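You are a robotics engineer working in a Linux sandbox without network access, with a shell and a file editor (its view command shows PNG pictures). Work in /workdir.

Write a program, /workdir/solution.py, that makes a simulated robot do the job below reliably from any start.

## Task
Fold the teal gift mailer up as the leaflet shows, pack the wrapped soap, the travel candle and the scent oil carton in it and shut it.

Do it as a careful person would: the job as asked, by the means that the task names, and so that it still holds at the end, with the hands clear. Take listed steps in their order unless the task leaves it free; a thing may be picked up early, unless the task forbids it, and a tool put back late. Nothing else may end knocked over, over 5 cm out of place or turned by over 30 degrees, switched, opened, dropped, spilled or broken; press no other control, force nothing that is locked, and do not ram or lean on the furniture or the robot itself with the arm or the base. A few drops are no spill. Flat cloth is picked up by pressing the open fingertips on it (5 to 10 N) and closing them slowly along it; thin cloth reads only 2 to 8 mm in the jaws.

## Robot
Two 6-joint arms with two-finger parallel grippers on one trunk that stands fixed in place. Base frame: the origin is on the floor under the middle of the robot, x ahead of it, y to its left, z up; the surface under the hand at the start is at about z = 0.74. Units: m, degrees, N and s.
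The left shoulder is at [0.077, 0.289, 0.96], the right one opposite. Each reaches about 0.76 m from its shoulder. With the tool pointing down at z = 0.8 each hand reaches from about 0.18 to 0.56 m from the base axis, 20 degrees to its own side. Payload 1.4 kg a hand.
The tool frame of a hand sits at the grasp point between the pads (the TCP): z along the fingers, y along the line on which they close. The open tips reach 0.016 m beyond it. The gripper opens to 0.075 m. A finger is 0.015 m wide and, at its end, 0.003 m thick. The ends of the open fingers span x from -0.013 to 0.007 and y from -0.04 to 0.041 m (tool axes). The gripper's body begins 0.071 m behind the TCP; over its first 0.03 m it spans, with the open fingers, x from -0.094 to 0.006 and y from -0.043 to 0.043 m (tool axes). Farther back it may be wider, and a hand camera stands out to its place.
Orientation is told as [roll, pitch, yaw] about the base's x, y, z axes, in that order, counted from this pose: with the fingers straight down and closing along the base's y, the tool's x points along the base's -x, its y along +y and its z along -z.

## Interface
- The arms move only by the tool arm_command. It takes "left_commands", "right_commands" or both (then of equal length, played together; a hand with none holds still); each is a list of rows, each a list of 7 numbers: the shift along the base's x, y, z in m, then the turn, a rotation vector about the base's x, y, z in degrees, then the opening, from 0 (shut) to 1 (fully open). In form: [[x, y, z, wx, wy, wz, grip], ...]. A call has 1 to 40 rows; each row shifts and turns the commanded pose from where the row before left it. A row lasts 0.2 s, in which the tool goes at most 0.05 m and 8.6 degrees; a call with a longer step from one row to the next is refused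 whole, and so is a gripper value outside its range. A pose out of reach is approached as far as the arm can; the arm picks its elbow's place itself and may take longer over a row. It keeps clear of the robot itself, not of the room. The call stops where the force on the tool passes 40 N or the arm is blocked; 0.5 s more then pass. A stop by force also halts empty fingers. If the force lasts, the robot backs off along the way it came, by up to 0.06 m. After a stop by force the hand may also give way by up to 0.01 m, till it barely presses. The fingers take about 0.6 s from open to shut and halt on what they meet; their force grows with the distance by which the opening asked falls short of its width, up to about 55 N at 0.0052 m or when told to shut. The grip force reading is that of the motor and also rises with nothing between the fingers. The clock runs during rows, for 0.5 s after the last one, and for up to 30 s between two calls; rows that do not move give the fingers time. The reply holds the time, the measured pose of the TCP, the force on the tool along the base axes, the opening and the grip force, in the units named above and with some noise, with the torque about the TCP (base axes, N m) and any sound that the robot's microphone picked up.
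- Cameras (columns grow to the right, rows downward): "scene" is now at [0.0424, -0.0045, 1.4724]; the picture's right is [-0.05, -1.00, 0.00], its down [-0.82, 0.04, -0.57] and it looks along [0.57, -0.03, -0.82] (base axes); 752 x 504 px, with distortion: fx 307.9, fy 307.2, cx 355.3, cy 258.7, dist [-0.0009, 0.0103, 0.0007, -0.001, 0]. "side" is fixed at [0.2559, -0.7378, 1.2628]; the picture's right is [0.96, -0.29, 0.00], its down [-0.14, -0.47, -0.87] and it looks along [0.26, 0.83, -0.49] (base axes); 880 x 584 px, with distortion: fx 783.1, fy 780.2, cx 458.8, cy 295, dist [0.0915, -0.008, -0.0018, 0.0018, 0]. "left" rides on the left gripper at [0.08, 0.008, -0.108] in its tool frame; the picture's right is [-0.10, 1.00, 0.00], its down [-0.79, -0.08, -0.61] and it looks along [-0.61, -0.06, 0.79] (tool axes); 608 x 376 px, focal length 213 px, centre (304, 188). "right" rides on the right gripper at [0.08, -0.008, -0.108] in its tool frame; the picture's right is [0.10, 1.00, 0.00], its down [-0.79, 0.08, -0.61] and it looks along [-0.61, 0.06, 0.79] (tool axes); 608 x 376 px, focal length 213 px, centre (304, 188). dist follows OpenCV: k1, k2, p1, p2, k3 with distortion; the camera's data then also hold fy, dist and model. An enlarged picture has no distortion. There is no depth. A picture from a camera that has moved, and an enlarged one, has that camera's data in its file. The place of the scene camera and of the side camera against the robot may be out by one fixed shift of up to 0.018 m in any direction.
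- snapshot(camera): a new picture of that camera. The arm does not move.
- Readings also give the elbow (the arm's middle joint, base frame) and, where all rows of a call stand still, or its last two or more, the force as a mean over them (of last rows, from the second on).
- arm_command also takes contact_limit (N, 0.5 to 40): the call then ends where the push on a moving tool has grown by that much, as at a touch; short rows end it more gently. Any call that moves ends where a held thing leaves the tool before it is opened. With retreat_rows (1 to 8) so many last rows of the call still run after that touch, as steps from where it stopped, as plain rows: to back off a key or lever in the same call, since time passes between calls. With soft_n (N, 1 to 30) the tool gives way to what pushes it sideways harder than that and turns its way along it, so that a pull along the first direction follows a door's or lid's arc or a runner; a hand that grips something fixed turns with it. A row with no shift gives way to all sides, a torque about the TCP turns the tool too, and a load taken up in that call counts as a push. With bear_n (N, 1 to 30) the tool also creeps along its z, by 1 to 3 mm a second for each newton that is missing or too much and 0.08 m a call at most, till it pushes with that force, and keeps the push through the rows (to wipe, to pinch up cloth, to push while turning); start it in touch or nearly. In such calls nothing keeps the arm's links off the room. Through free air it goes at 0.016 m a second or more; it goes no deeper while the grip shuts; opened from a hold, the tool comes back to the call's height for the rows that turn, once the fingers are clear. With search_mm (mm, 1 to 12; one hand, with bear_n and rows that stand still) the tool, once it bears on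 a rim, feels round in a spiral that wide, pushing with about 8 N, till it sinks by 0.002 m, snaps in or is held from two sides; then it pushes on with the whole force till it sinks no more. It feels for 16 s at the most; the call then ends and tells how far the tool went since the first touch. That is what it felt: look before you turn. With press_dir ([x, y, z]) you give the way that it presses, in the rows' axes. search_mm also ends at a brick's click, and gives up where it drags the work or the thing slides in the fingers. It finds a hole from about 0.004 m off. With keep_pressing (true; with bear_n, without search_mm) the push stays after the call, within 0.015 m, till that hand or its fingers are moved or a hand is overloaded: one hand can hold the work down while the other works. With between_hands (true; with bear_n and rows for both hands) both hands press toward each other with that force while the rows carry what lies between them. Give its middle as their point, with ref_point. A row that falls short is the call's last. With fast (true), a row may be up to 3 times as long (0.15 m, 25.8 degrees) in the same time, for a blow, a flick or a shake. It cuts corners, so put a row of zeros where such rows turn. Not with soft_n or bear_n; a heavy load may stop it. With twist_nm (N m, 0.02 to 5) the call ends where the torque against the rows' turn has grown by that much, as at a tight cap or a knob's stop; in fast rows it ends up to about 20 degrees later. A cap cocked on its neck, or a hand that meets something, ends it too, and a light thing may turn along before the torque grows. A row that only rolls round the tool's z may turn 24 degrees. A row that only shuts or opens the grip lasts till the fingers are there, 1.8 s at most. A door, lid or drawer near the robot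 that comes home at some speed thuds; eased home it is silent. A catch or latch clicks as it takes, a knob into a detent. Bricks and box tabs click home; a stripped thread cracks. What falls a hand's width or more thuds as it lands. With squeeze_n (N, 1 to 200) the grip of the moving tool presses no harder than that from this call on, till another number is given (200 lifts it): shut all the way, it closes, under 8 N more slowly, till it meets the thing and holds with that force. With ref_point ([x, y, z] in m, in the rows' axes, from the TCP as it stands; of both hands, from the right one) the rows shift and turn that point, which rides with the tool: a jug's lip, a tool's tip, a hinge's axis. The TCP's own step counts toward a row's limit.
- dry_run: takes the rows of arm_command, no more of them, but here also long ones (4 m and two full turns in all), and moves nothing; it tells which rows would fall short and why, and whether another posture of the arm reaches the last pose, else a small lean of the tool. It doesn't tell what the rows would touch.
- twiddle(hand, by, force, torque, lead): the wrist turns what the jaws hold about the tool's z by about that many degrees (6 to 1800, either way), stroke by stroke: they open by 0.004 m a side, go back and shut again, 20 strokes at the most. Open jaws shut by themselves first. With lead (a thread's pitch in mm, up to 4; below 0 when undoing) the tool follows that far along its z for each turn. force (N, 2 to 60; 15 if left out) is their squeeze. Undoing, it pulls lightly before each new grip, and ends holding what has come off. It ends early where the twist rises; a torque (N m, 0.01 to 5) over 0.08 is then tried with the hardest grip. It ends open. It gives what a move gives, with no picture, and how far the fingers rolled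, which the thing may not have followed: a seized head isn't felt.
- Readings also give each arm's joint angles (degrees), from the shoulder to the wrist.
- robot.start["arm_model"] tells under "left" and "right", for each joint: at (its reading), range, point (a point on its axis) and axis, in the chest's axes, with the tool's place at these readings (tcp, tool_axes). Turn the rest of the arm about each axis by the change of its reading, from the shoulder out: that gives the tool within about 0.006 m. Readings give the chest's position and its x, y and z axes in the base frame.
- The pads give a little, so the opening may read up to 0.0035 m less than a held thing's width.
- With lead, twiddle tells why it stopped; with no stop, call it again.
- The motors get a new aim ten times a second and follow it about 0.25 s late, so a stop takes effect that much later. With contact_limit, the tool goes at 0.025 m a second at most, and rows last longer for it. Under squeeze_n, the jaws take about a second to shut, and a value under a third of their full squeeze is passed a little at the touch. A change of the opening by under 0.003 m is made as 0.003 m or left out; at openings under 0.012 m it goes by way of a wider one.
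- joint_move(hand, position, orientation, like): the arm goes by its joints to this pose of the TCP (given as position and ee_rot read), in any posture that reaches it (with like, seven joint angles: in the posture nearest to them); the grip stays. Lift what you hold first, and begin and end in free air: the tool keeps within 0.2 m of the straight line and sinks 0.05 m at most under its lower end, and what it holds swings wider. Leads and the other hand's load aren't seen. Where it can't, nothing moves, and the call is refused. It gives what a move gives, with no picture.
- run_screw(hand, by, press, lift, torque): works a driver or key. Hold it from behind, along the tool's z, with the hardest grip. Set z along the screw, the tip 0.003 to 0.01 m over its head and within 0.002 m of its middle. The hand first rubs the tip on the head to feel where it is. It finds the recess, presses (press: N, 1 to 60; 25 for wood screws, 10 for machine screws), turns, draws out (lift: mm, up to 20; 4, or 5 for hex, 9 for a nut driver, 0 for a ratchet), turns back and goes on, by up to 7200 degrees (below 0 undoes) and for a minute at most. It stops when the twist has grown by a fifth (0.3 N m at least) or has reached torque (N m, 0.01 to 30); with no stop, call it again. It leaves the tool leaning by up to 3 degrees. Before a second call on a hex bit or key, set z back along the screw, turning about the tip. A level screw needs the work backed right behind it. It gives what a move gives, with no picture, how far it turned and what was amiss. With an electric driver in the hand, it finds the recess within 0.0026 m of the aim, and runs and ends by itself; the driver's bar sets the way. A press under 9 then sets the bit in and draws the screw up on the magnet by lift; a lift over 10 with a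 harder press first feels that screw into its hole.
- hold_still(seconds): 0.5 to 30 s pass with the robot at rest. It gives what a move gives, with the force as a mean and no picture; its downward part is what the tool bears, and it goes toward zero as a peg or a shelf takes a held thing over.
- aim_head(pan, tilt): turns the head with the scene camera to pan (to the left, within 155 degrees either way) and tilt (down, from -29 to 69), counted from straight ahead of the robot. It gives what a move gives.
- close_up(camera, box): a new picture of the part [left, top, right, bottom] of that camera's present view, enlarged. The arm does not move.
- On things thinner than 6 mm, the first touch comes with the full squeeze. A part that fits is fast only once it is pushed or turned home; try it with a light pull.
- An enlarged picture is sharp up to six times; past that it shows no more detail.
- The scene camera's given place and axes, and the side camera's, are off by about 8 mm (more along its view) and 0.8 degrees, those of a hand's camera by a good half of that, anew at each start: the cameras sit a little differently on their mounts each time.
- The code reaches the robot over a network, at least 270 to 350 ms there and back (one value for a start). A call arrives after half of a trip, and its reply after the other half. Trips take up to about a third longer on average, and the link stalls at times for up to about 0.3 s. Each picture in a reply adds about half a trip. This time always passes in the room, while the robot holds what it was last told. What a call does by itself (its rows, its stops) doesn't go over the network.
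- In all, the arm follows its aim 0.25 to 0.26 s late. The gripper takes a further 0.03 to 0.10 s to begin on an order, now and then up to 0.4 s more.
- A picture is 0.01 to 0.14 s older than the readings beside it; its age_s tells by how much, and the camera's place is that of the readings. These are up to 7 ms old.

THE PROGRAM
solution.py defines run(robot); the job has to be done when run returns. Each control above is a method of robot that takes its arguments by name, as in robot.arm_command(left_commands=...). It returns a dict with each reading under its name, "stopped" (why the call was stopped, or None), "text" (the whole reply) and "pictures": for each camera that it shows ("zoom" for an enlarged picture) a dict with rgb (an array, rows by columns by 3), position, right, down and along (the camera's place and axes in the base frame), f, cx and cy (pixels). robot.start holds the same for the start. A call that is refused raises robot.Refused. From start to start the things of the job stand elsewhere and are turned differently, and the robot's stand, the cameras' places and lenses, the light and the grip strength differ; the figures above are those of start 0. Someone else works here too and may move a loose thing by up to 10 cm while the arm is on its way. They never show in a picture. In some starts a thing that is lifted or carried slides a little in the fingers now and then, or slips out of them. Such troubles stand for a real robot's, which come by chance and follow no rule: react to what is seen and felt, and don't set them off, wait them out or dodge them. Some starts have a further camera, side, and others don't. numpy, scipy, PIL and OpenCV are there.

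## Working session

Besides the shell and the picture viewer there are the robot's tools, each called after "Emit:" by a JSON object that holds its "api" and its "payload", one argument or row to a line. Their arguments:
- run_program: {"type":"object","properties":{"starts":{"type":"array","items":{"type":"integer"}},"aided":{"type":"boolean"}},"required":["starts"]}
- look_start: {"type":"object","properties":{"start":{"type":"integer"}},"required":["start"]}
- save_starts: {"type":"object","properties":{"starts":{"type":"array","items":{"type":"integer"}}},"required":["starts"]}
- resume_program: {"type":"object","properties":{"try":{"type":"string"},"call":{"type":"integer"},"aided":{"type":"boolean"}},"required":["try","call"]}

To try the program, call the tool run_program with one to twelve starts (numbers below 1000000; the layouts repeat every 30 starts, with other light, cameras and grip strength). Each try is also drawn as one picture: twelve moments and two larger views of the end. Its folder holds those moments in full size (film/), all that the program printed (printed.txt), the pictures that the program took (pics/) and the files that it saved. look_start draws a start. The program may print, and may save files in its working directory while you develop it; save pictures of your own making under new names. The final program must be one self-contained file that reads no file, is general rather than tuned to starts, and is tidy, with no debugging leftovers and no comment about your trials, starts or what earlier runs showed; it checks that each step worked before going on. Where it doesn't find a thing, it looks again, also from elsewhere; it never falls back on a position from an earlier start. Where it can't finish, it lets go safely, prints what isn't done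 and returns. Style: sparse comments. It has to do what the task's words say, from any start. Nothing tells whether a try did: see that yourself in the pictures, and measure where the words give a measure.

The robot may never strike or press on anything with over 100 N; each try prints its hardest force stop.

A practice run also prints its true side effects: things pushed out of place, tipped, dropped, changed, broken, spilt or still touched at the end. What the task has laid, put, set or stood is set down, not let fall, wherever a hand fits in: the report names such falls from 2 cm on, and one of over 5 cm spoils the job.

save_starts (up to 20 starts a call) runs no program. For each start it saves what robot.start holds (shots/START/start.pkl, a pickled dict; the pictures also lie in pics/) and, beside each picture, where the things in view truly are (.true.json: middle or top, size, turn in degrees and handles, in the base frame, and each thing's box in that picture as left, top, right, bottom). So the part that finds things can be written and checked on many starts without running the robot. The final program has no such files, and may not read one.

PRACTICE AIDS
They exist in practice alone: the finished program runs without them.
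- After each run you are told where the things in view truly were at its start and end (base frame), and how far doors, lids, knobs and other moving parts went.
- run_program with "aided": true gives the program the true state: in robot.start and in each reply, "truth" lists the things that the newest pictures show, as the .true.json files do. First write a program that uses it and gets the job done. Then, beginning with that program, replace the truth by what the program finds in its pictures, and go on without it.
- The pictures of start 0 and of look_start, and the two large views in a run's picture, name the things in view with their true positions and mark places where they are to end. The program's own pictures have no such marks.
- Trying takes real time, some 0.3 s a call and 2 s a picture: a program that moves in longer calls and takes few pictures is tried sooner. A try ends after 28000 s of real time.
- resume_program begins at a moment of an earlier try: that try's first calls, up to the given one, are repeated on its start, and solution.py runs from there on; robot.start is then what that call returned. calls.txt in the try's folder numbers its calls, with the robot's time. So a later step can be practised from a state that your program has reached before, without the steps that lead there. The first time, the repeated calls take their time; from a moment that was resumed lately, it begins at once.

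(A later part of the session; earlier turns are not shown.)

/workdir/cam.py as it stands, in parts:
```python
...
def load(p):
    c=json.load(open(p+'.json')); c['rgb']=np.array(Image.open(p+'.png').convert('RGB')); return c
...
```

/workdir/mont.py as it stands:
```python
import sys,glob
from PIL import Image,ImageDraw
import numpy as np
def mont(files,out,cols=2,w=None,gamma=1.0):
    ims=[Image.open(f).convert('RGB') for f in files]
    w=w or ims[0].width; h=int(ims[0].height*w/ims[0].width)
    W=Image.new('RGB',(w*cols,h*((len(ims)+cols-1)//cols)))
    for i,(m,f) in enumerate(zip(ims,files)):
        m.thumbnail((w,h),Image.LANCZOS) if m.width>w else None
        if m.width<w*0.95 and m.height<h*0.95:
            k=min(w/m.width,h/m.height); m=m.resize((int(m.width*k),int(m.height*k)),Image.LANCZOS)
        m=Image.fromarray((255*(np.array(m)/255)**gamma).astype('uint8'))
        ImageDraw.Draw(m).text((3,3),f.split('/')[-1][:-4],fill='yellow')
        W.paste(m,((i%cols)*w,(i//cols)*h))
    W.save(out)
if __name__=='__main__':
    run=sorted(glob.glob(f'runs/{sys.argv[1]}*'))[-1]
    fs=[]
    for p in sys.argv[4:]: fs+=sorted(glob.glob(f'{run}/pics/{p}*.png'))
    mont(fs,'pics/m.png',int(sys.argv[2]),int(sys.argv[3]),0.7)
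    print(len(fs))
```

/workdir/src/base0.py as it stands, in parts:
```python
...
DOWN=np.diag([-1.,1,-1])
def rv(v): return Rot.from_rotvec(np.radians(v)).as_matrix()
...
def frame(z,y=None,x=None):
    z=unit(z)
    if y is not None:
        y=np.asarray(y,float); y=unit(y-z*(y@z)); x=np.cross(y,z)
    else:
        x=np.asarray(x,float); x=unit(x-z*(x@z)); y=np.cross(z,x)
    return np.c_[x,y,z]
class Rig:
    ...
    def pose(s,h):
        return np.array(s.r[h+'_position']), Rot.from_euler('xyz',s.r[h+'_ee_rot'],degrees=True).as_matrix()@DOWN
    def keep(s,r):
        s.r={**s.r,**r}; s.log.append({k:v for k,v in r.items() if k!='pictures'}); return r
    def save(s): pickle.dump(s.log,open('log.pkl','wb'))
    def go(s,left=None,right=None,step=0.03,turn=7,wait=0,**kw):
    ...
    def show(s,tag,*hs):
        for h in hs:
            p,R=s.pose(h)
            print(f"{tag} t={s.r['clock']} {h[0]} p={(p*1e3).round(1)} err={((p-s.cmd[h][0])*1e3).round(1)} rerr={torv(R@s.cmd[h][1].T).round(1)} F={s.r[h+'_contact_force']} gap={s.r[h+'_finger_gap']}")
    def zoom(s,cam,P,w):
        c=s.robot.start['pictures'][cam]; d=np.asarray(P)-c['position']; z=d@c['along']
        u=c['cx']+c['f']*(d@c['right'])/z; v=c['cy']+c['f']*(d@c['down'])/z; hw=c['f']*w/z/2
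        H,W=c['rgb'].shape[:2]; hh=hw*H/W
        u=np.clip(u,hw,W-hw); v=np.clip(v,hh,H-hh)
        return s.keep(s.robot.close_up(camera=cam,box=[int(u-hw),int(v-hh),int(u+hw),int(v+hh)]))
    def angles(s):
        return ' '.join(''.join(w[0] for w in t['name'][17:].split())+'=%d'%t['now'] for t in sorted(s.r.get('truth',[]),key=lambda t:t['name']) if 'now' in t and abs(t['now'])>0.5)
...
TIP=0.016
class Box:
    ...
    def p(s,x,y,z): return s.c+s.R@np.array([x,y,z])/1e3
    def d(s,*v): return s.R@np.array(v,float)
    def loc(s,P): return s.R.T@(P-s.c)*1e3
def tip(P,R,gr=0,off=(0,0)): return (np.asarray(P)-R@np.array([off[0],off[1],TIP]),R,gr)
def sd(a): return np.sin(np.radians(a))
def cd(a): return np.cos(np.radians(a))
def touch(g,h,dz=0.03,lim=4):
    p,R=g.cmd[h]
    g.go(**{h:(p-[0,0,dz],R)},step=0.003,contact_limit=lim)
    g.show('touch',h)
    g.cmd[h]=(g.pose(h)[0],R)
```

View /workdir/pics/m.png

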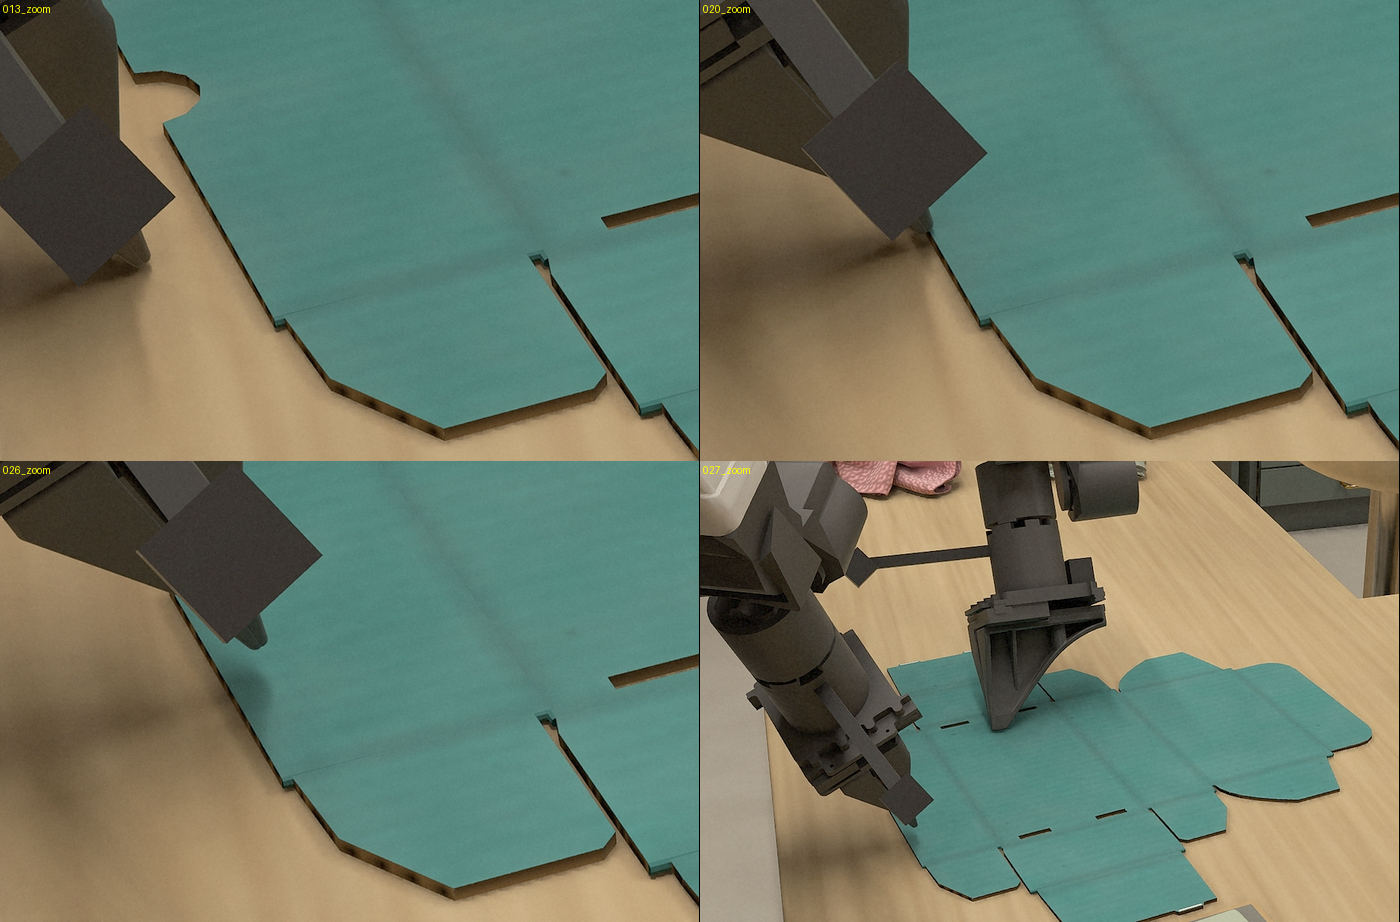

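```bash
cd /workdir; cat src/base0.py - > solution.py <<'E'
def run(robot):
    g=Rig(robot); B=Box(robot.start['truth'])
    RL=frame(B.d(-sd(15),0,-cd(15)),y=B.d(0,1,0))
    RL=frame(B.d(0,-sd(20),-cd(20)),x=B.d(0,1,0))
    RR=frame(B.d(sd(25),0,-cd(25)),x=B.d(0,-1,0))
    g.go(left=tip(B.p(0,75,120),RL,1),right=tip(B.p(-125,-120,150),RR))
    g.go(left=tip(B.p(0,75,20),RL,1),right=tip(B.p(-125,-50,20),RR),wait=2); g.show('above','left','right')
    touch(g,'left'); 
    g.go(left=(g.cmd['left'][0]-[0,0,0.018],None),wait=2); g.show('press','left')
    for tl,push in ((25,12),(45,12),(10,12),(45,22)):
        RR=frame(B.d(sd(tl),0,-cd(tl)),x=B.d(0,-1,0))
        g.go(right=tip(B.p(-125,-50,20),RR))
        touch(g,'right')
        z0=B.loc(g.pose('right')[0]+RR[:,2]*TIP)[2]; print('tilt',tl,'z0',z0)
        g.go(right=tip(B.p(-108,-50,z0-4),RR),step=0.005)
        g.go(right=tip(B.p(-108+push,-50,z0-4),RR),step=0.005,wait=2); g.show('pushed','right'); print(g.angles())
        for z in (4,8,16):
            g.go(right=tip(B.p(-108+push+z*0.3,-50,z0+z),RR),wait=2,step=0.003); g.show(z,'right'); print(g.angles())
        g.zoom('side',B.p(-100,-50,10),0.2); print(g.angles(),Box(g.r['truth']).c)
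        g.go(right=tip(B.p(-135,-50,z0+16),RR),wait=2); print(g.angles())
    g.zoom('side',B.p(0,0,80),0.5); print(g.angles())
    g.save()
E
```

```text
(no output)
```

Emit:
{"api": "run_program", "payload": {
  "starts": [0],
  "aided": true
}}

```text
start 0: the program ran to its end; ended at 70 s after 41 calls; force stops 0; side effects: gift mailer is still touched; picture: runs/007_start0/film.png
truly, at the start (base frame, m): teal gift mailer middle [0.413, 0.13, 0.741], turned -81.0 degrees; wrapped soap middle [0.474, -0.154, 0.759], turned 101.0 degrees; teal gift mailer inside top [0.417, 0.131, 0.743], turned -81.0 degrees; travel candle middle [0.385, -0.163, 0.761], turned 98.0 degrees; scent oil carton middle [0.302, -0.182, 0.761], turned 93.0 degrees; teal gift mailer front wall middle [0.332, 0.117, 0.741], turned to 0.0 degrees (shut 90.0, open 0.0); teal gift mailer left front ear middle [0.316, 0.23, 0.741], turned to -0.0 degrees (shut 90.0, open 0.0); teal gift mailer right front ear middle [0.351, 0.005, 0.741], turned to -0.0 degrees (shut 90.0, open 0.0); teal gift mailer left outer wall middle [0.394, 0.249, 0.741], turned to -0.0 degrees (shut 90.0, open 0.0); teal gift mailer right outer wall middle [0.431, 0.01, 0.741], turned to -0.0 degrees (shut 90.0, open 0.0); teal gift mailer left wall top middle [0.389, 0.28, 0.741], turned to 0.0 degrees (shut 90.0, open 0.0); gift goods board middle [0.385, -0.167, 0.744], turned 98.0 degrees; teal gift mailer back wall middle [0.493, 0.143, 0.741], turned to -0.0 degrees (shut 90.0, open 0.0); teal gift mailer right wall top middle [0.436, -0.02, 0.741], turned to 0.0 degrees (shut 90.0, open 0.0); teal gift mailer left inner wall middle [0.385, 0.31, 0.741], turned to 0.0 degrees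 (shut 90.0, open 0.0); teal gift mailer left back ear middle [0.474, 0.254, 0.741], turned to 0.0 degrees (shut 90.0, open 0.0)
truly, at the end (base frame, m): teal gift mailer middle [0.422, 0.13, 0.742], turned -79.0 degrees; wrapped soap middle [0.474, -0.154, 0.759], turned 101.0 degrees; teal gift mailer inside top [0.426, 0.131, 0.743], turned -79.0 degrees; travel candle middle [0.385, -0.163, 0.761], turned 98.0 degrees; scent oil carton middle [0.302, -0.182, 0.761], turned 93.0 degrees; teal gift mailer left outer wall middle [0.4, 0.249, 0.742], turned to 0.0 degrees (shut 90.0, open 0.0); teal gift mailer left wall top middle [0.394, 0.279, 0.742], turned to -0.0 degrees (shut 90.0, open 0.0); teal gift mailer left back ear middle [0.48, 0.256, 0.742], turned to 0.0 degrees (shut 90.0, open 0.0); teal gift mailer front wall middle [0.342, 0.115, 0.742], turned to -0.0 degrees (shut 90.0, open 0.0); teal gift mailer left front ear middle [0.322, 0.227, 0.742], turned to 0.0 degrees (shut 90.0, open 0.0); teal gift mailer left inner wall middle [0.389, 0.309, 0.742], turned to -0.0 degrees (shut 90.0, open 0.0); teal gift mailer right front ear middle [0.364, 0.004, 0.742], turned to 0.0 degrees (shut 90.0, open 0.0); teal gift mailer back wall middle [0.502, 0.145, 0.741], turned to 0.0 degrees (shut 90.0, open 0.0); teal gift mailer left lid wing middle [0.563, 0.26, 0.742], turned to 0.0 degrees (shut 90.0, open 0.0); teal gift mailer lid middle [0.581, 0.159, 0.741], turned to 0.0 degrees (shut 90.0, open 0.0); teal gift mailer right outer wall middle [0.444, 0.011, 0.742], turned to -0.0 degrees (shut 90.0, open 0.0)
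truly, parts that move: teal gift mailer front wall turns from 90 (shut) to 0 (open) degrees: 0 at the start, 0 to 0 on the way, -0 at the end; teal gift mailer left front ear turns from 90 (shut) to 0 (open) degrees: -0 at the start, -0 to -0 on the way, 0 at the end; teal gift mailer right front ear turns from 90 (shut) to 0 (open) degrees: -0 at the start, -0 to -0 on the way, 0 at the end; teal gift mailer left outer wall turns from 90 (shut) to 0 (open) degrees: -0 at the start, -0 to -0 on the way, 0 at the end; teal gift mailer right outer wall turns from 90 (shut) to 0 (open) degrees: -0 at the start, -0 to -0 on the way, -0 at the end; teal gift mailer left wall top turns from 90 (shut) to 0 (open) degrees: 0 at the start, 0 to 0 on the way, -0 at the end; teal gift mailer back wall turns from 90 (shut) to 0 (open) degrees: -0 at the start, -0 to -0 on the way, 0 at the end; teal gift mailer right wall top turns from 90 (shut) to 0 (open) degrees: 0 at the start, 0 to 0 on the way, -0 at the end
  0.1] F=[-1.2, 0.0, -0.2] gap=0.0

8 t=20.1 r p=[320.4  63.9 764.9] err=[-1.3 -1.  -4.9] rerr=[-0.2  0.8 -0. ] F=[0.0, 0.1, 0.0] gap=0.0

16 t=21.9 r p=[322.2  63.7 772.6] err=[-1.9 -1.6 -5.2] rerr=[-0.3  0.7 -0. ] F=[0.1, -1.3, -1.2] gap=0.0

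 [0.422 0.13  0.74 ]

  ! ["right hand out of reach, approached as far as the arm can: row 3 (row 3: the arm would meet the robot's body; "]
  ! ["right hand out of reach, approached as far as the arm can: row 4 (row 4: the arm would meet the robot's body; "]
touch t=27.4 r p=[285.8  60.1 772.9] err=[-0.4  0.8 31.6] rerr=[-0.2  3.5 -0.1] F=[-0.4, -0.7, 0.4] gap=0.0
tilt 45 z0 21.58629150101532
pushed t=31.0 r p=[313.1  62.6 769. ] err=[-1.7 -1.2  0.1] rerr=[-0.5  3.4 -0.1] F=[-0.9, -1.0, 1.2] gap=0.0

4 t=32.9 r p=[315.   62.  772.2] err=[-1.  -2.  -4.7] rerr=[-0.8  3.4 -0.1] F=[-0.1, 0.1, -0.8] gap=0.0

8 t=34.6 r p=[316.   62.7 776.8] err=[-1.2 -1.5 -4.1] rerr=[-0.7  3.3 -0.1] F=[-0.6, 0.4, -0.7] gap=0.0

16 t=36.5 r p=[318.6  62.3 784.3] err=[-1.  -2.3 -4.6] rerr=[-0.9  3.4 -0.1] F=[-0.1, -0.1, -1.0] gap=0.0

 [0.422 0.13  0.74 ]

  ! ['stopped in row 4 (right hand): the force on the tool changed by as much as was asked; the commanded pose now l']
touch t=42.4 r p=[293.2  59.8 768.2] err=[-1.4 -0.8 22.4] rerr=[-0.6  3.1 -0.2] F=[-0.5, -0.4, 0.1] gap=0.0
tilt 10 z0 12.443075951804715
pushed t=45.9 r p=[325.   67.2 767.8] err=[1.7 2.  3.6] rerr=[-0.3  2.8 -0.3] F=[-0.5, -1.1, -0.9] gap=0.0

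4 t=47.9 r p=[325.3  65.1 771. ] err=[ 0.9 -0.3 -1.2] rerr=[-0.9  3.1 -0.3] F=[0.1, -0.2, -1.4] gap=0.0

8 t=49.6 r p=[326.1  65.  774.3] err=[ 0.5 -0.5 -1.9] rerr=[-0.9  3.1 -0.3] F=[0.1, -0.3, -0.4] gap=0.0

16 t=51.5 r p=[328.8  64.7 781.9] err=[ 0.8 -1.2 -2.3] rerr=[-1.   3.2 -0.3] F=[-0.5, -0.2, -0.1] gap=0.0

 [0.422 0.13  0.74 ]

  ! ["right hand out of reach, approached as far as the arm can: row 3 (row 3: the arm would meet the robot's body; "]
touch t=57.2 r p=[288.2  60.4 769.2] err=[ 2.   1.1 27.9] rerr=[-0.2  3.5  0.1] F=[0.3, -0.7, 0.4] gap=0.0
tilt 45 z0 17.886291501015283
pushed t=61.4 r p=[323.1  63.9 765.2] err=[-1.6 -1.5  0. ] rerr=[-0.4  3.2  0. ] F=[-0.1, -0.3, 0.6] gap=0.0

4 t=63.2 r p=[324.   63.  768.7] err=[-1.9 -2.6 -4.5] rerr=[-0.8  3.3 -0. ] F=[-0.5, -0.9, -0.3] gap=0.0

8 t=64.9 r p=[325.3  62.5 771.4] err=[-1.8 -3.3 -5.8] rerr=[-0.9  3.3 -0. ] F=[0.0, -0.6, -0.5] gap=0.0

16 t=66.9 r p=[328.2  63.9 780.3] err=[-1.2 -2.2 -4.9] rerr=[-0.8  3.2 -0.1] F=[-0.9, 0.1, 0.1] gap=0.0

 [0.422 0.13  0.74 ]
```

```bash
cd /workdir; r=$(ls -d runs/* | tail -1); echo $r; python3 mont.py ${r#runs/} 3 520 '*zoom'
```

```text
runs/007_start0
5
```

View /workdir/pics/m.png

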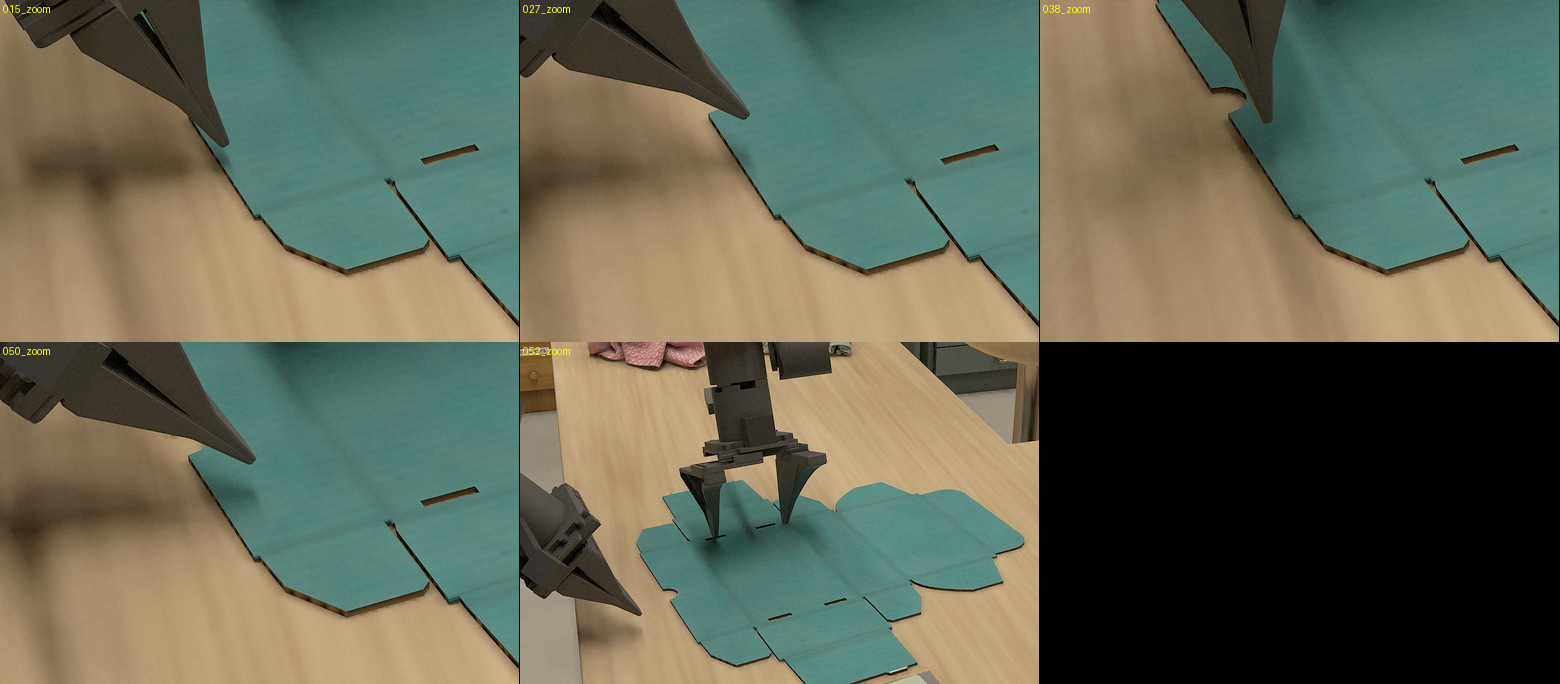

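```bash
cd /workdir; r=$(ls -d runs/* | tail -1); grep -v '^$' $r/printed.txt | head -16 | cut -c1-200
```

```text
above t=6.1 l p=[401.2 209.9 776.3] err=[0.8 0.4 1.3] rerr=[ 0.1  0.  -0.1] F=[-1.0, 0.4, 1.5] gap=0.0749
above t=6.1 r p=[289.8  58.7 775.3] err=[-0.9 -1.3  0.8] rerr=[0.1 0.3 0. ] F=[0.0, -2.5, 0.6] gap=0.0
  ! ['stopped in row 6 (left hand): the force on the tool changed by as much as was asked; the commanded pose now li']
touch t=8.1 l p=[401.9 208.9 765.7] err=[ 1.5 -0.6 20.7] rerr=[ 0.  -0.1 -0.2] F=[0.8, -0.2, -0.6] gap=0.0749
press t=9.6 l p=[413.7 209.3 762.4] err=[11.8  0.4 14.7] rerr=[ 0.  -2.8  0.2] F=[-2.0, 0.5, 8.1] gap=0.0749
  ! ['stopped in row 7 (right hand): the force on the tool changed by as much as was asked; the commanded pose now l']
touch t=12.9 r p=[289.8  58.7 761.8] err=[-0.9 -1.3 17.3] rerr=[ 0.1  0.3 -0.1] F=[0.5, -0.3, 0.6] gap=0.0
tilt 25 z0 7.299075407413591
pushed t=16.5 r p=[315.9  64.6 761.5] err=[-3.4  0.1  3.7] rerr=[0.1 0.7 0.1] F=[-2.9, -2.4, 3.6] gap=0.0
4 t=18.4 r p=[318.3  64.8 763.3] err=[-2.2  0.1 -2.5] rerr=[-0.   0.7  0.1] F=[-1.2, 0.0, -0.2] gap=0.0
8 t=20.1 r p=[320.4  63.9 764.9] err=[-1.3 -1.  -4.9] rerr=[-0.2  0.8 -0. ] F=[0.0, 0.1, 0.0] gap=0.0
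16 t=21.9 r p=[322.2  63.7 772.6] err=[-1.9 -1.6 -5.2] rerr=[-0.3  0.7 -0. ] F=[0.1, -1.3, -1.2] gap=0.0
 [0.422 0.13  0.74 ]
  ! ["right hand out of reach, approached as far as the arm can: row 3 (row 3: the arm would meet the robot's body; "]
  ! ["right hand out of reach, approached as far as the arm can: row 4 (row 4: the arm would meet the robot's body; "]
touch t=27.4 r p=[285.8  60.1 772.9] err=[-0.4  0.8 31.6] rerr=[-0.2  3.5 -0.1] F=[-0.4, -0.7, 0.4] gap=0.0
```

```bash
cd /workdir; cat > src/kin0.py <<'E'
JI=[0,1,3,4,5,6]
def rod(a,t):
    K=np.array([[0,-a[2],a[1]],[a[2],0,-a[0]],[-a[1],a[0],0]]); return np.eye(3)+np.sin(t)*K+(1-np.cos(t))*K@K
class Chain:
    def __init__(s,start,h):
        m=start['arm_model'][h]
        s.q0=np.radians(m['at'])[JI]; s.lim=np.radians(m['range'])[JI]
        s.pt=np.array(m['point'])[JI]+start['chest position']; a=np.array(m['axis'])[JI]; s.ax=a/np.linalg.norm(a,axis=1)[:,None]
        s.p0=np.array(m['tcp'])+start['chest position']; s.R0=Rot.from_matrix(np.array(m['tool_axes']).T).as_matrix()
    def fk(s,q):
        R=np.eye(3);t=np.zeros(3);A=[];P=[]
        for a,p,d in zip(s.ax,s.pt,q-s.q0):
            A.append(R@a);P.append(R@p+t); r=rod(a,d); t=t+R@(p-r@p); R=R@r
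        tcp=R@s.p0+t;A=np.array(A);P=np.array(P)
        return tcp,R@s.R0,np.r_[np.cross(A,tcp-P).T,A.T],P
    def ik(s,p,R,q):
        q=np.array(q,float)
        for i in range(40):
            a,b,J,_=s.fk(q); e=np.r_[p-a,Rot.from_matrix(R@b.T).as_rotvec()]
            if np.abs(e).max()<1e-6: break
            d=np.linalg.solve(J.T@J+1e-6*np.eye(6),J.T@e); q+=d*min(1,0.4/np.abs(d).max())
        return q
E
python3 - <<'E'
s=open('src/base0.py').read()
s=s.replace("s.log.append({k:v for k,v in r.items() if k!='pictures'})","s.log.append({**{k:v for k,v in r.items() if k!='pictures'},'cmd':dict(s.cmd),'cams':{k:{a:b for a,b in v.items() if a!='rgb'} for k,v in r.get('pictures',{}).items()}})")
open('src/base0.py','w').write(s)
E
cat src/base0.py src/kin0.py - > solution.py <<'E'
def run(robot):
    g=Rig(robot); B=Box(robot.start['truth'])
    rng=np.random.default_rng(0)
    g.go(right=([0.3,-0.35,0.95],DOWN,0),left=(None,None,0))
    for P,R in (([0.33,0.40,0.80],DOWN),([0.30,0.36,0.80],rv([-20,0,0])@rv([0,0,-50])@DOWN)):
        P=np.array(P)
        g.go(left=(P+[0,0,.1],R))
        g.go(left=(P,R),wait=3)
        for i in range(8):
            d=rng.normal(size=3)*0.008; g.go(left=(P+d,rv(rng.normal(size=3)*2)@R),wait=3); g.show('free','left')
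        g.go(left=(P-[0,0,0.025],R),wait=3)
        touch(g,'left'); P0=g.cmd['left'][0]
        for d in ([0,0,-5],[0,0,-10],[0,0,-15],[0,0,-20],[5,0,-20],[10,0,-20],[20,0,-20],[0,0,-20],[-10,0,-20],[-20,0,-20],[0,0,-20],[0,10,-20],[0,20,-20],[0,0,-20],[0,-10,-20],[0,-20,-20],[0,0,-20]):
            g.go(left=(P0+np.array(d)/1e3,R),wait=4,step=0.005); g.show(d,'left')
        g.go(left=(P+[0,0,.05],R))
    g.save()
E
```

```text
(no output)
```

Emit:
{"api": "run_program", "payload": {
  "starts": [0],
  "aided": true
}}

```text
start 0: the program ran to its end; ended at 123 s after 61 calls; force stops 0; side effects: none; picture: runs/008_start0/film.png
truly, at the start (base frame, m): teal gift mailer middle [0.413, 0.13, 0.741], turned -81.0 degrees; wrapped soap middle [0.474, -0.154, 0.759], turned 101.0 degrees; teal gift mailer inside top [0.417, 0.131, 0.743], turned -81.0 degrees; travel candle middle [0.385, -0.163, 0.761], turned 98.0 degrees; scent oil carton middle [0.302, -0.182, 0.761], turned 93.0 degrees; teal gift mailer front wall middle [0.332, 0.117, 0.741], turned to 0.0 degrees (shut 90.0, open 0.0); teal gift mailer left front ear middle [0.316, 0.23, 0.741], turned to -0.0 degrees (shut 90.0, open 0.0); teal gift mailer right front ear middle [0.351, 0.005, 0.741], turned to -0.0 degrees (shut 90.0, open 0.0); teal gift mailer left outer wall middle [0.394, 0.249, 0.741], turned to -0.0 degrees (shut 90.0, open 0.0); teal gift mailer right outer wall middle [0.431, 0.01, 0.741], turned to -0.0 degrees (shut 90.0, open 0.0); teal gift mailer left wall top middle [0.389, 0.28, 0.741], turned to 0.0 degrees (shut 90.0, open 0.0); gift goods board middle [0.385, -0.167, 0.744], turned 98.0 degrees; teal gift mailer back wall middle [0.493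, 0.143, 0.741], turned to -0.0 degrees (shut 90.0, open 0.0); teal gift mailer right wall top middle [0.436, -0.02, 0.741], turned to 0.0 degrees (shut 90.0, open 0.0); teal gift mailer left inner wall middle [0.385, 0.31, 0.741], turned to 0.0 degrees (shut 90.0, open 0.0); teal gift mailer left back ear middle [0.474, 0.254, 0.741], turned to 0.0 degrees (shut 90.0, open 0.0)
truly, at the end (base frame, m): teal gift mailer middle [0.413, 0.13, 0.741], turned -81.0 degrees; wrapped soap middle [0.474, -0.154, 0.759], turned 101.0 degrees; teal gift mailer inside top [0.417, 0.131, 0.743], turned -81.0 degrees; travel candle middle [0.385, -0.163, 0.761], turned 98.0 degrees; scent oil carton middle [0.302, -0.182, 0.761], turned 93.0 degrees; teal gift mailer left inner wall middle [0.385, 0.31, 0.741], turned to 0.0 degrees (shut 90.0, open 0.0); teal gift mailer left wall top middle [0.389, 0.28, 0.741], turned to 0.0 degrees (shut 90.0, open 0.0); teal gift mailer left front ear middle [0.316, 0.23, 0.741], turned to -0.0 degrees (shut 90.0, open 0.0); teal gift mailer left outer wall middle [0.394, 0.249, 0.741], turned to -0.0 degrees (shut 90.0, open 0.0); teal gift mailer left back ear middle [0.474, 0.254, 0.741], turned to 0.0 degrees (shut 90.0, open 0.0); teal gift mailer front wall middle [0.332, 0.117, 0.741], turned to 0.0 degrees (shut 90.0, open 0.0); gift goods board middle [0.385, -0.167, 0.744], turned 98.0 degrees; teal gift mailer left lid wing middle [0.557, 0.256, 0.741], turned to 0.0 degrees (shut 90.0, open 0.0); teal gift mailer back wall middle [0.493, 0.143, 0.741], turned to -0.0 degrees (shut 90.0, open 0.0); teal gift mailer lid middle [0.572, 0.155, 0.741], turned to -0.0 degrees (shut 90.0, open 0.0); teal gift mailer right front ear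 middle [0.351, 0.005, 0.741], turned to -0.0 degrees (shut 90.0, open 0.0)
truly, parts that move: teal gift mailer front wall turns from 90 (shut) to 0 (open) degrees: 0 at the start, 0 to 0 on the way, 0 at the end; teal gift mailer left front ear turns from 90 (shut) to 0 (open) degrees: -0 at the start, -0 to -0 on the way, -0 at the end; teal gift mailer right front ear turns from 90 (shut) to 0 (open) degrees: -0 at the start, -0 to -0 on the way, -0 at the end; teal gift mailer left outer wall turns from 90 (shut) to 0 (open) degrees: -0 at the start, -0 to -0 on the way, -0 at the end; teal gift mailer right outer wall turns from 90 (shut) to 0 (open) degrees: -0 at the start, -0 to -0 on the way, -0 at the end; teal gift mailer left wall top turns from 90 (shut) to 0 (open) degrees: 0 at the start, 0 to 0 on the way, 0 at the end; teal gift mailer back wall turns from 90 (shut) to 0 (open) degrees: -0 at the start, -0 to -0 on the way, -0 at the end; teal gift mailer right wall top turns from 90 (shut) to 0 (open) degrees: 0 at the start, 0 to 0 on the way, 0 at the end
.0] gap=0.0
free t=78.0 l p=[298.4 374.4 800.5] err=[-2.  -1.6 -1. ] rerr=[-0.4  0.  -0. ] F=[-0.8, 0.4, -0.1] gap=0.0
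free t=79.7 l p=[289.  364.5 802.8] err=[-0.8 -0.5 -1.8] rerr=[-0.4  0.  -0.1] F=[0.5, 0.5, 0.5] gap=0.0
free t=81.4 l p=[296.9 372.3 794.7] err=[-0.8 -0.3 -1.8] rerr=[ 0.4 -0.   0.4] F=[-0.1, 0.0, -0.2] gap=0.0
  ! ['stopped in row 8 (left hand): the force on the tool changed by as much as was asked; the commanded pose now li']
touch t=85.7 l p=[300.3 360.2 757.2] err=[ 0.3  0.2 12.2] rerr=[ 0.  -0.2  0.2] F=[1.1, 1.1, 1.0] gap=0.0
[0, 0, -5] t=87.6 l p=[300.1 360.2 756.4] err=[-0.2  0.   4.2] rerr=[ 0.  -0.1  0.3] F=[-1.1, 0.0, 3.5] gap=0.0
[0, 0, -10] t=89.4 l p=[300.9 360.4 756. ] err=[0.6 0.2 8.8] rerr=[ 0.  -0.2  0.3] F=[-1.5, 0.1, 7.3] gap=0.0
[0, 0, -15] t=91.3 l p=[301.  360.6 755.5] err=[ 0.7  0.4 13.3] rerr=[ 0.  -0.2  0.3] F=[-1.1, -0.7, 11.9] gap=0.0
[0, 0, -20] t=93.2 l p=[301.2 360.9 754.6] err=[ 0.9  0.7 17.4] rerr=[-0.1  0.3  0.4] F=[-0.1, 1.1, 16.5] gap=0.0
[5, 0, -20] t=95.1 l p=[301.7 360.2 754.4] err=[-3.6  0.  17.2] rerr=[-0.3  1.2  0.8] F=[-0.5, 1.3, 15.6] gap=0.0
[10, 0, -20] t=97.0 l p=[302.1 359.8 754.2] err=[-8.2 -0.4 17. ] rerr=[-0.5  2.3  1.2] F=[-1.4, 0.5, 15.1] gap=0.0
[20, 0, -20] t=99.0 l p=[303.1 359.2 753.7] err=[-17.2  -1.   16.5] rerr=[-0.4  4.3  1.4] F=[-2.2, 1.2, 13.8] gap=0.0
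[0, 0, -20] t=101.6 l p=[301.4 360.6 754.4] err=[ 1.1  0.4 17.2] rerr=[0.2 1.  1.2] F=[0.3, 0.6, 16.7] gap=0.0
[-10, 0, -20] t=103.7 l p=[300.6 361.7 754.9] err=[10.3  1.5 17.7] rerr=[-0.  -0.9  1.2] F=[1.8, 0.5, 18.6] gap=0.0
[-20, 0, -20] t=105.8 l p=[299.6 362.3 755.5] err=[19.3  2.1 18.3] rerr=[ 0.  -3.   1.1] F=[1.8, 1.1, 18.6] gap=0.0
[0, 0, -20] t=108.2 l p=[301.3 360.  754.6] err=[ 1.  -0.2 17.4] rerr=[-0.4  0.3  1.2] F=[-0.2, 1.7, 16.8] gap=0.0
[0, 10, -20] t=110.3 l p=[300.9 363.3 754.5] err=[ 0.6 -6.9 17.3] rerr=[-1.6  0.7  1.2] F=[1.0, -1.4, 14.5] gap=0.0
[0, 20, -20] t=112.4 l p=[300.7 365.2 754.1] err=[  0.4 -15.   16.9] rerr=[-3.8  0.6  1.3] F=[1.2, -2.7, 13.5] gap=0.0
[0, 0, -20] t=114.9 l p=[301.3 360.5 754.5] err=[ 1.   0.3 17.3] rerr=[-0.8  0.5  1.6] F=[1.7, 2.1, 18.4] gap=0.0
[0, -10, -20] t=117.0 l p=[301.8 358.5 754.7] err=[ 1.5  8.3 17.5] rerr=[1.5 0.6 1.4] F=[-0.2, 3.4, 17.2] gap=0.0
[0, -20, -20] t=119.1 l p=[301.8 356.4 754.7] err=[ 1.5 16.2 17.5] rerr=[4.  0.8 1.2] F=[-0.1, 6.2, 18.7] gap=0.0
[0, 0, -20] t=121.5 l p=[301.2 360.5 754.6] err=[ 0.9  0.3 17.4] rerr=[0.6 0.7 0.9] F=[0.1, 1.1, 16.6] gap=0.0
```

```bash
cd /workdir; ls runs/008_start0; cat > an1.py <<'E'
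exec(open('src/base0.py').read()); exec(open('src/kin0.py').read())
st=pickle.load(open('shots/0/start.pkl','rb')); C=Chain(st,'left')
L=pickle.load(open('runs/008_start0/log.pkl','rb'))
D=[];T=[]
for r in L[1:]:
    if r['stopped']: continue
    q=np.radians(r['left_joint angles'])[JI]; p,R,J,_=C.fk(q)
    pm=np.array(r['left_position']);Rm=Rot.from_euler('xyz',r['left_ee_rot'],degrees=True).as_matrix()@DOWN
    qc=C.ik(*r['cmd']['left'],q); qm=C.ik(pm,Rm,q)
    tau=J.T@np.r_[r['left_contact_force'],r['left_moment']]
    print(((p-pm)*1e3).round(1),np.degrees(qm-qc).round(2),tau.round(2))
    D.append(qm-qc);T.append(tau)
D=np.array(D);T=np.array(T)
for j in range(6): 
    k=np.polyfit(D[:,j],T[:,j],1); print(j,k,np.std(T[:,j]-np.polyval(k,D[:,j])))
E
python3 an1.py
```

```text
calls.txt
film
film.png
log.pkl
pics
printed.txt
solution.py
[ 0.3  0.  -0. ] [-0.17 -0.74  0.5   0.12  0.38 -0.27] [ 0.11  0.05  0.74  0.64 -0.07  0.06]
[-0.1 -0.2 -0.2] [-0.25 -0.44 -0.12  0.37  0.25 -0.25] [ 0.2  -0.18 -0.16 -0.01 -0.09  0.03]
[0.2 0.5 0.2] [-0.19  0.38 -0.26  0.37  0.35 -0.42] [ 0.18 -0.22 -0.4  -0.2  -0.06 -0.01]
[-0.3 -0.2 -0.5] [ 0.2  -0.44  0.35 -0.02  0.42  0.29] [ 0.14  0.15  0.16  0.04 -0.11  0.09]
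[ 0.1 -0.  -0.3] [-0.21  0.45 -0.22  0.2  -0.31  0.01] [ 0.01 -0.06 -0.16 -0.04 -0.04  0.01]
[-0.2 -0.  -0.6] [ 0.03 -0.2   0.23 -0.33 -0.23 -0.03] [-0.27  0.21  0.64  0.38  0.1   0.  ]
[ 0.2  0.2 -0.1] [ 0.21 -0.32  0.52 -0.44  0.08  0.36] [ 0.06  0.21  0.46  0.23 -0.03  0.06]
[-0.2 -0.2 -0.3] [-0.01  0.17  0.17 -0.15 -0.03 -0.03] [ 0.12 -0.13 -0.4  -0.27 -0.08  0.02]
[ 0.2  0.3 -0.2] [-0.05  0.5  -0.24  0.19 -0.22 -0.11] [-0.25 -0.13 -0.42 -0.26  0.15 -0.07]
[-0.2  0.3 -0.2] [ 0.15  0.06  0.03 -0.16  0.11  0.04] [ 0.1  -0.15 -0.47 -0.29 -0.04 -0.06]
[-0.2  0.2 -0.2] [-0.02  0.06  0.21 -0.07  0.06  0.28] [ 0.06 -0.15 -0.34 -0.2  -0.01 -0.01]
[ 0.5  0.4 -0.1] [-0.08 -0.73  0.03  0.48  0.04  0.22] [ 0.05 -1.1  -0.52  0.14 -0.03  0.04]
[-0.3 -0.2 -0.4] [ 0.   -1.56 -0.    1.21  0.1   0.2 ] [-0.03 -1.9  -1.01  0.2   0.05  0.03]
[-0.1  0.3 -0. ] [-0.03 -2.35 -0.12  2.12  0.1   0.27] [ 0.13 -2.55 -1.    0.54  0.05  0.04]
[-0.   0.2 -0. ] [-0.04 -2.74 -0.72  3.53  0.13  0.26] [ 0.03 -3.59 -1.3   0.87  0.12 -0.01]
[-0.4 -0.2 -0.2] [-0.07 -2.68 -0.47  4.07  0.39  0.23] [-0.26 -3.2  -0.95  0.98  0.27 -0.01]
[0.3 0.1 0.3] [-0.08 -2.48 -0.37  4.83  0.71  0.23] [-0.14 -3.53 -1.27  0.92  0.21  0.  ]
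[-0.1 -0.1 -0.1] [-0.24 -2.13 -0.13  6.22  1.08  0.  ] [-0.07 -2.75 -0.45  1.2   0.18  0.02]
[ 0.3 -0.1  0. ] [ 0.32 -2.19 -1.52  4.44  1.06  0.72] [ 0.2  -4.08 -2.12  0.49  0.12  0.01]
[-0.1 -0.2 -0. ] [ 0.33 -2.68 -1.46  2.69  0.28  0.63] [ 0.35 -4.07 -2.2   0.35 -0.01  0.03]
[ 0.   0.4 -0.1] [ 0.52 -3.   -1.59  1.18 -0.16  0.85] [ 0.31 -4.41 -2.56  0.14 -0.06  0.06]
[-0.3  0.4 -0. ] [-0.08 -2.74 -0.69  3.53  0.03  0.12] [-0.3  -2.96 -0.61  1.11  0.29 -0.02]
[-0.2 -0.1  0.2] [ 0.56 -2.51 -0.87  4.24 -0.98  0.76] [ 0.62 -3.68 -1.02  1.15 -0.21  0.14]
[ 0.2 -0.2  0.1] [ 0.92 -2.57 -0.65  4.67 -2.88  1.2 ] [ 1.42 -3.91 -1.6   0.84 -0.72  0.18]
[-0.2 -0.4 -0.1] [-0.2  -2.59 -0.98  3.82 -0.13  0.  ] [ 0.16 -4.2  -2.27  0.42  0.05  0.01]
[ 0.4 -0.   0.1] [-0.5  -2.44 -1.26  3.6   1.74 -0.51] [-0.3  -3.73 -2.39  0.08  0.33 -0.07]
[-0.  -0.4 -0.1] [-0.77 -2.48 -1.16  2.98  3.97 -0.81] [-0.87 -3.89 -2.26  0.27  0.78 -0.17]
[-0.5 -0.2 -0.1] [ 0.42 -2.62 -0.76  3.56  1.1   0.22] [ 0.25 -3.61 -1.35  0.82  0.07  0.01]
[-0.1  0.4  0. ] [ 0.3   0.4   0.53 -0.47  0.56  0.3 ] [ 0.01  0.17  0.01 -0.12  0.06 -0.04]
[0.1 0.4 0.1] [-0.02  0.12  0.76 -0.85  0.14  0.24] [ 0.21  0.19  0.3   0.06 -0.08  0.04]
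[ 0.   0.3 -0.1] [ 0.03 -0.2   0.56 -0.65  0.08  0.16] [-0.   -0.2  -0.28 -0.09 -0.03 -0.  ]
[-0.   0.4 -0.3] [ 0.3  -0.1   0.66 -0.89  0.35  0.33] [-0.02  0.07  0.29  0.2   0.01  0.04]
[ 0.3  0.6 -0.1] [ 0.45  0.57  0.15 -0.35 -0.21  0.7 ] [-0.1   0.18  0.06 -0.07  0.05 -0.01]
[-0.4  0.1 -0.3] [ 0.27 -0.16  0.36 -0.36  0.21  0.3 ] [-0.14  0.12  0.25  0.14  0.08  0.  ]
[-0.1  0.2 -0.1] [ 0.07 -0.24  0.59 -0.39  0.16  0.06] [ 0.19  0.07  0.32  0.23 -0.09  0.07]
[0.3 0.1 0.1] [-0.14  0.19  0.52 -0.35 -0.06 -0.33] [-0.14 -0.24 -0.13  0.04  0.06 -0.  ]
[ 0.1  0.1 -0.1] [-0.03 -0.11  0.53 -0.23 -0.31 -0.11] [-0.16  0.18  0.32  0.2   0.12  0.05]
[0.3 0.2 0.3] [-0.17  0.3   0.22 -0.29 -0.36 -0.27] [-0.08 -0.19 -0.32 -0.12  0.03 -0.02]
[-0.3 -0.1 -0.2] [ 0.13 -0.08  0.6  -0.89  0.25  0.58] [ 0.01  0.08  0.08  0.03  0.02 -0.01]
[-0.1  0.3 -0.3] [ 0.09  0.02  0.53 -0.73 -0.02  0.37] [-0.17  0.15  0.23  0.12  0.12  0.03]
[-0.  0. -0.] [-0.03 -0.92  0.02  0.76 -0.01  0.23] [-0.06 -0.59  0.07  0.4   0.02  0.06]
[-0.4 -0.  -0.2] [-0.06 -1.79 -0.19  1.72 -0.06  0.23] [-0.05 -1.32 -0.14  0.7  -0.02  0.08]
[-0.1 -0.1 -0.2] [-0.09 -2.66 -0.34  2.75 -0.06  0.2 ] [ 0.17 -2.42 -0.74  0.84 -0.18  0.12]
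[-0.   0.1 -0.2] [-0.17 -3.07 -1.02  4.33 -0.08  0.29] [-0.22 -3.74 -1.84  0.74 -0.01  0.12]
[-0.2  0.2  0.1] [-0.28 -2.98 -0.75  4.78  0.01  0.6 ] [-0.32 -3.4  -1.49  0.9   0.05  0.18]
[-0.3  0.  -0.2] [-0.43 -2.79 -0.63  5.42  0.13  0.86] [-0.2  -3.07 -0.9   1.21 -0.06  0.25]
[0.2 0.1 0. ] [-0.5  -2.42 -0.33  6.63  0.68  1.04] [-0.43 -2.69 -0.48  1.35  0.09  0.25]
[-0.3 -0.1 -0.2] [ 0.11 -2.73 -1.48  4.63  0.31  1.41] [-0.13 -3.73 -1.83  0.83 -0.09  0.21]
[-0.2 -0.1 -0.2] [ 0.05 -2.88 -2.    3.62 -0.42  1.3 ] [-0.07 -4.45 -2.77  0.44 -0.22  0.22]
[0.3 0.4 0. ] [ 0.18 -3.35 -2.07  2.12 -1.07  1.26] [-0.2  -4.5  -3.    0.21 -0.18  0.16]
[ 0.1  0.4 -0.1] [-0.24 -3.1  -0.94  4.14 -0.42  0.98] [-0.46 -3.8  -1.89  0.76  0.02  0.2 ]
[-0.2 -0.1 -0.1] [ 0.45 -2.83 -0.97  4.44 -1.47  1.56] [ 0.38 -3.3  -1.64  0.69 -0.51  0.23]
[ 0.1 -0.   0.1] [ 0.71 -2.49 -0.83  4.68 -3.6   1.55] [ 0.74 -3.02 -1.36  0.76 -0.83  0.22]
[ 0.  -0.2 -0.2] [-0.53 -2.83 -1.26  4.47 -0.68  1.05] [-0.46 -4.53 -2.86  0.42 -0.11  0.18]
[-0.2 -0.1 -0.2] [-0.77 -3.02 -1.45  4.39  1.51  0.8 ] [-0.9  -3.92 -2.09  0.69  0.35  0.19]
[-0.1  0.4  0. ] [-0.85 -3.18 -1.52  4.25  4.02  0.76] [-1.49 -4.39 -2.61  0.54  0.97  0.02]
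[-0.5  0.4 -0.2] [ 0.33 -3.1  -1.03  4.17  0.61  1.38] [-0.3  -3.73 -1.86  0.77  0.06  0.23]
[-0.4  0.2 -0. ] [ 0.34 -0.2   0.48  0.08  0.5   0.8 ] [ 0.14  0.41  0.58  0.13 -0.07  0.05]
0 [52.275 -0.042] 0.23819111514068672
1 [74.2828 -0.0145] 0.5237130041454503
2 [73.7314 -0.3936] 0.3437628621732441
3 [9.1708 0.0805] 0.23337987856763362
4 [12.2273 -0.0153] 0.10703874907975908
5 [8.0735 0.0046] 0.054249636295760774
```

```bash
cd /workdir; cat >> src/kin0.py <<'E'
KP=np.array([80,80,80,10,10,10.])
class Rig2(Rig):
    def __init__(s,robot):
        super().__init__(robot); st=robot.start if 'arm_model' in robot.start else pickle.load(open('/workdir/shots/0/start.pkl','rb'))
        s.ch={h:Chain(st,h) for h in ('left','right')}
    def q(s,h): return s.ch[h].ik(*s.pose(h),np.radians(s.r[h+'_joint angles'])[JI])
    def T(s,h,P,R,gr=0,F=None,off=(0,0)):
        o=R@np.array([off[0],off[1],TIP]); p=np.asarray(P)-o
        if F is None: return (p,R,gr)
        c=s.ch[h]; q=c.ik(p,R,s.q(h)); J=c.fk(q)[2]
        a,b,_,_=c.fk(q+J.T@np.r_[F,np.cross(o,F)]/KP)
        return (a,b,gr)
    def tipat(s,h,off=(0,0)):
        p,R=s.pose(h); return p+R@np.array([off[0],off[1],TIP])
    def force(s,h,off=(0,0)):
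        c=s.ch[h]; q=s.q(h); qc=c.ik(*s.cmd[h],q); p,R,J,_=c.fk(q); o=R@np.array([off[0],off[1],TIP])
        Jt=J[:3]+np.cross(J[3:].T,o).T; w=1/np.array([.4,.6,.6,.08,.08,.08])
        return np.linalg.lstsq(Jt.T*w[:,None],KP*(qc-q)*w,rcond=None)[0]
    def sb(s,tag,B,*hs,off=(0,0)):
        print(tag,' '.join(f"{h[0]}:{B.loc(s.tipat(h,off)).round(1)} F{(B.R.T@s.force(h,off)).round(1)}" for h in hs),s.angles())
E
cat src/base0.py src/kin0.py - > solution.py <<'E'
def run(robot):
    g=Rig2(robot); B=Box(robot.start['truth']); T=g.T
    RL=frame(B.d(0,-sd(25),-cd(25)),y=B.d(0,1,0))
    RR=frame(B.d(sd(25),0,-cd(25)),x=B.d(0,-1,0))
    g.go(left=T('left',B.p(0,60,120),RL),right=T('right',B.p(-125,-120,150),RR))
    g.go(left=T('left',B.p(0,60,20),RL),right=T('right',B.p(-125,-50,20),RR))
    g.go(left=T('left',B.p(0,60,4),RL,F=[0,0,-5]),step=0.01,wait=1); g.sb('l',B,'left')
    g.go(left=T('left',g.tipat('left'),RL,F=[0,0,-20]),step=0.01,wait=1); g.sb('l',B,'left')
    for tl,push in ((25,4),(10,4),(35,6)):
        RR=frame(B.d(sd(tl),0,-cd(tl)),x=B.d(0,-1,0))
        g.go(right=T('right',B.p(-125,-50,20),RR))
        g.go(right=T('right',B.p(-125,-50,4),RR,F=[0,0,-3]),step=0.01,wait=1); g.sb(tl,B,'right')
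        z0=B.loc(g.tipat('right'))[2]
        g.go(right=T('right',B.p(-108,-50,z0),RR,F=B.d(1,0,-2)),step=0.005,wait=1); g.sb('at',B,'right')
        g.go(right=T('right',B.p(-108,-50,z0),RR,F=B.d(push,0,-2)),step=0.005,wait=1); g.sb('push',B,'right')
        x0=B.loc(g.tipat('right'))[0]
        for z,fz in ((0,0),(0,1.5),(3,1.5),(6,1.5),(12,1.5)):
            g.go(right=T('right',B.p(x0+z*z/110,-50,z0+z),RR,F=B.d(push,0,fz)),wait=1,step=0.003); g.sb(z,B,'right')
        g.zoom('side',B.p(-100,-50,10),0.2); print(g.angles(),Box(g.r['truth']).c)
        g.go(right=T('right',B.p(-135,-50,z0+16),RR),wait=2); print(g.angles())
    g.zoom('side',B.p(0,0,80),0.5); print(g.angles())
    g.save()
E
```

```text
(no output)
```

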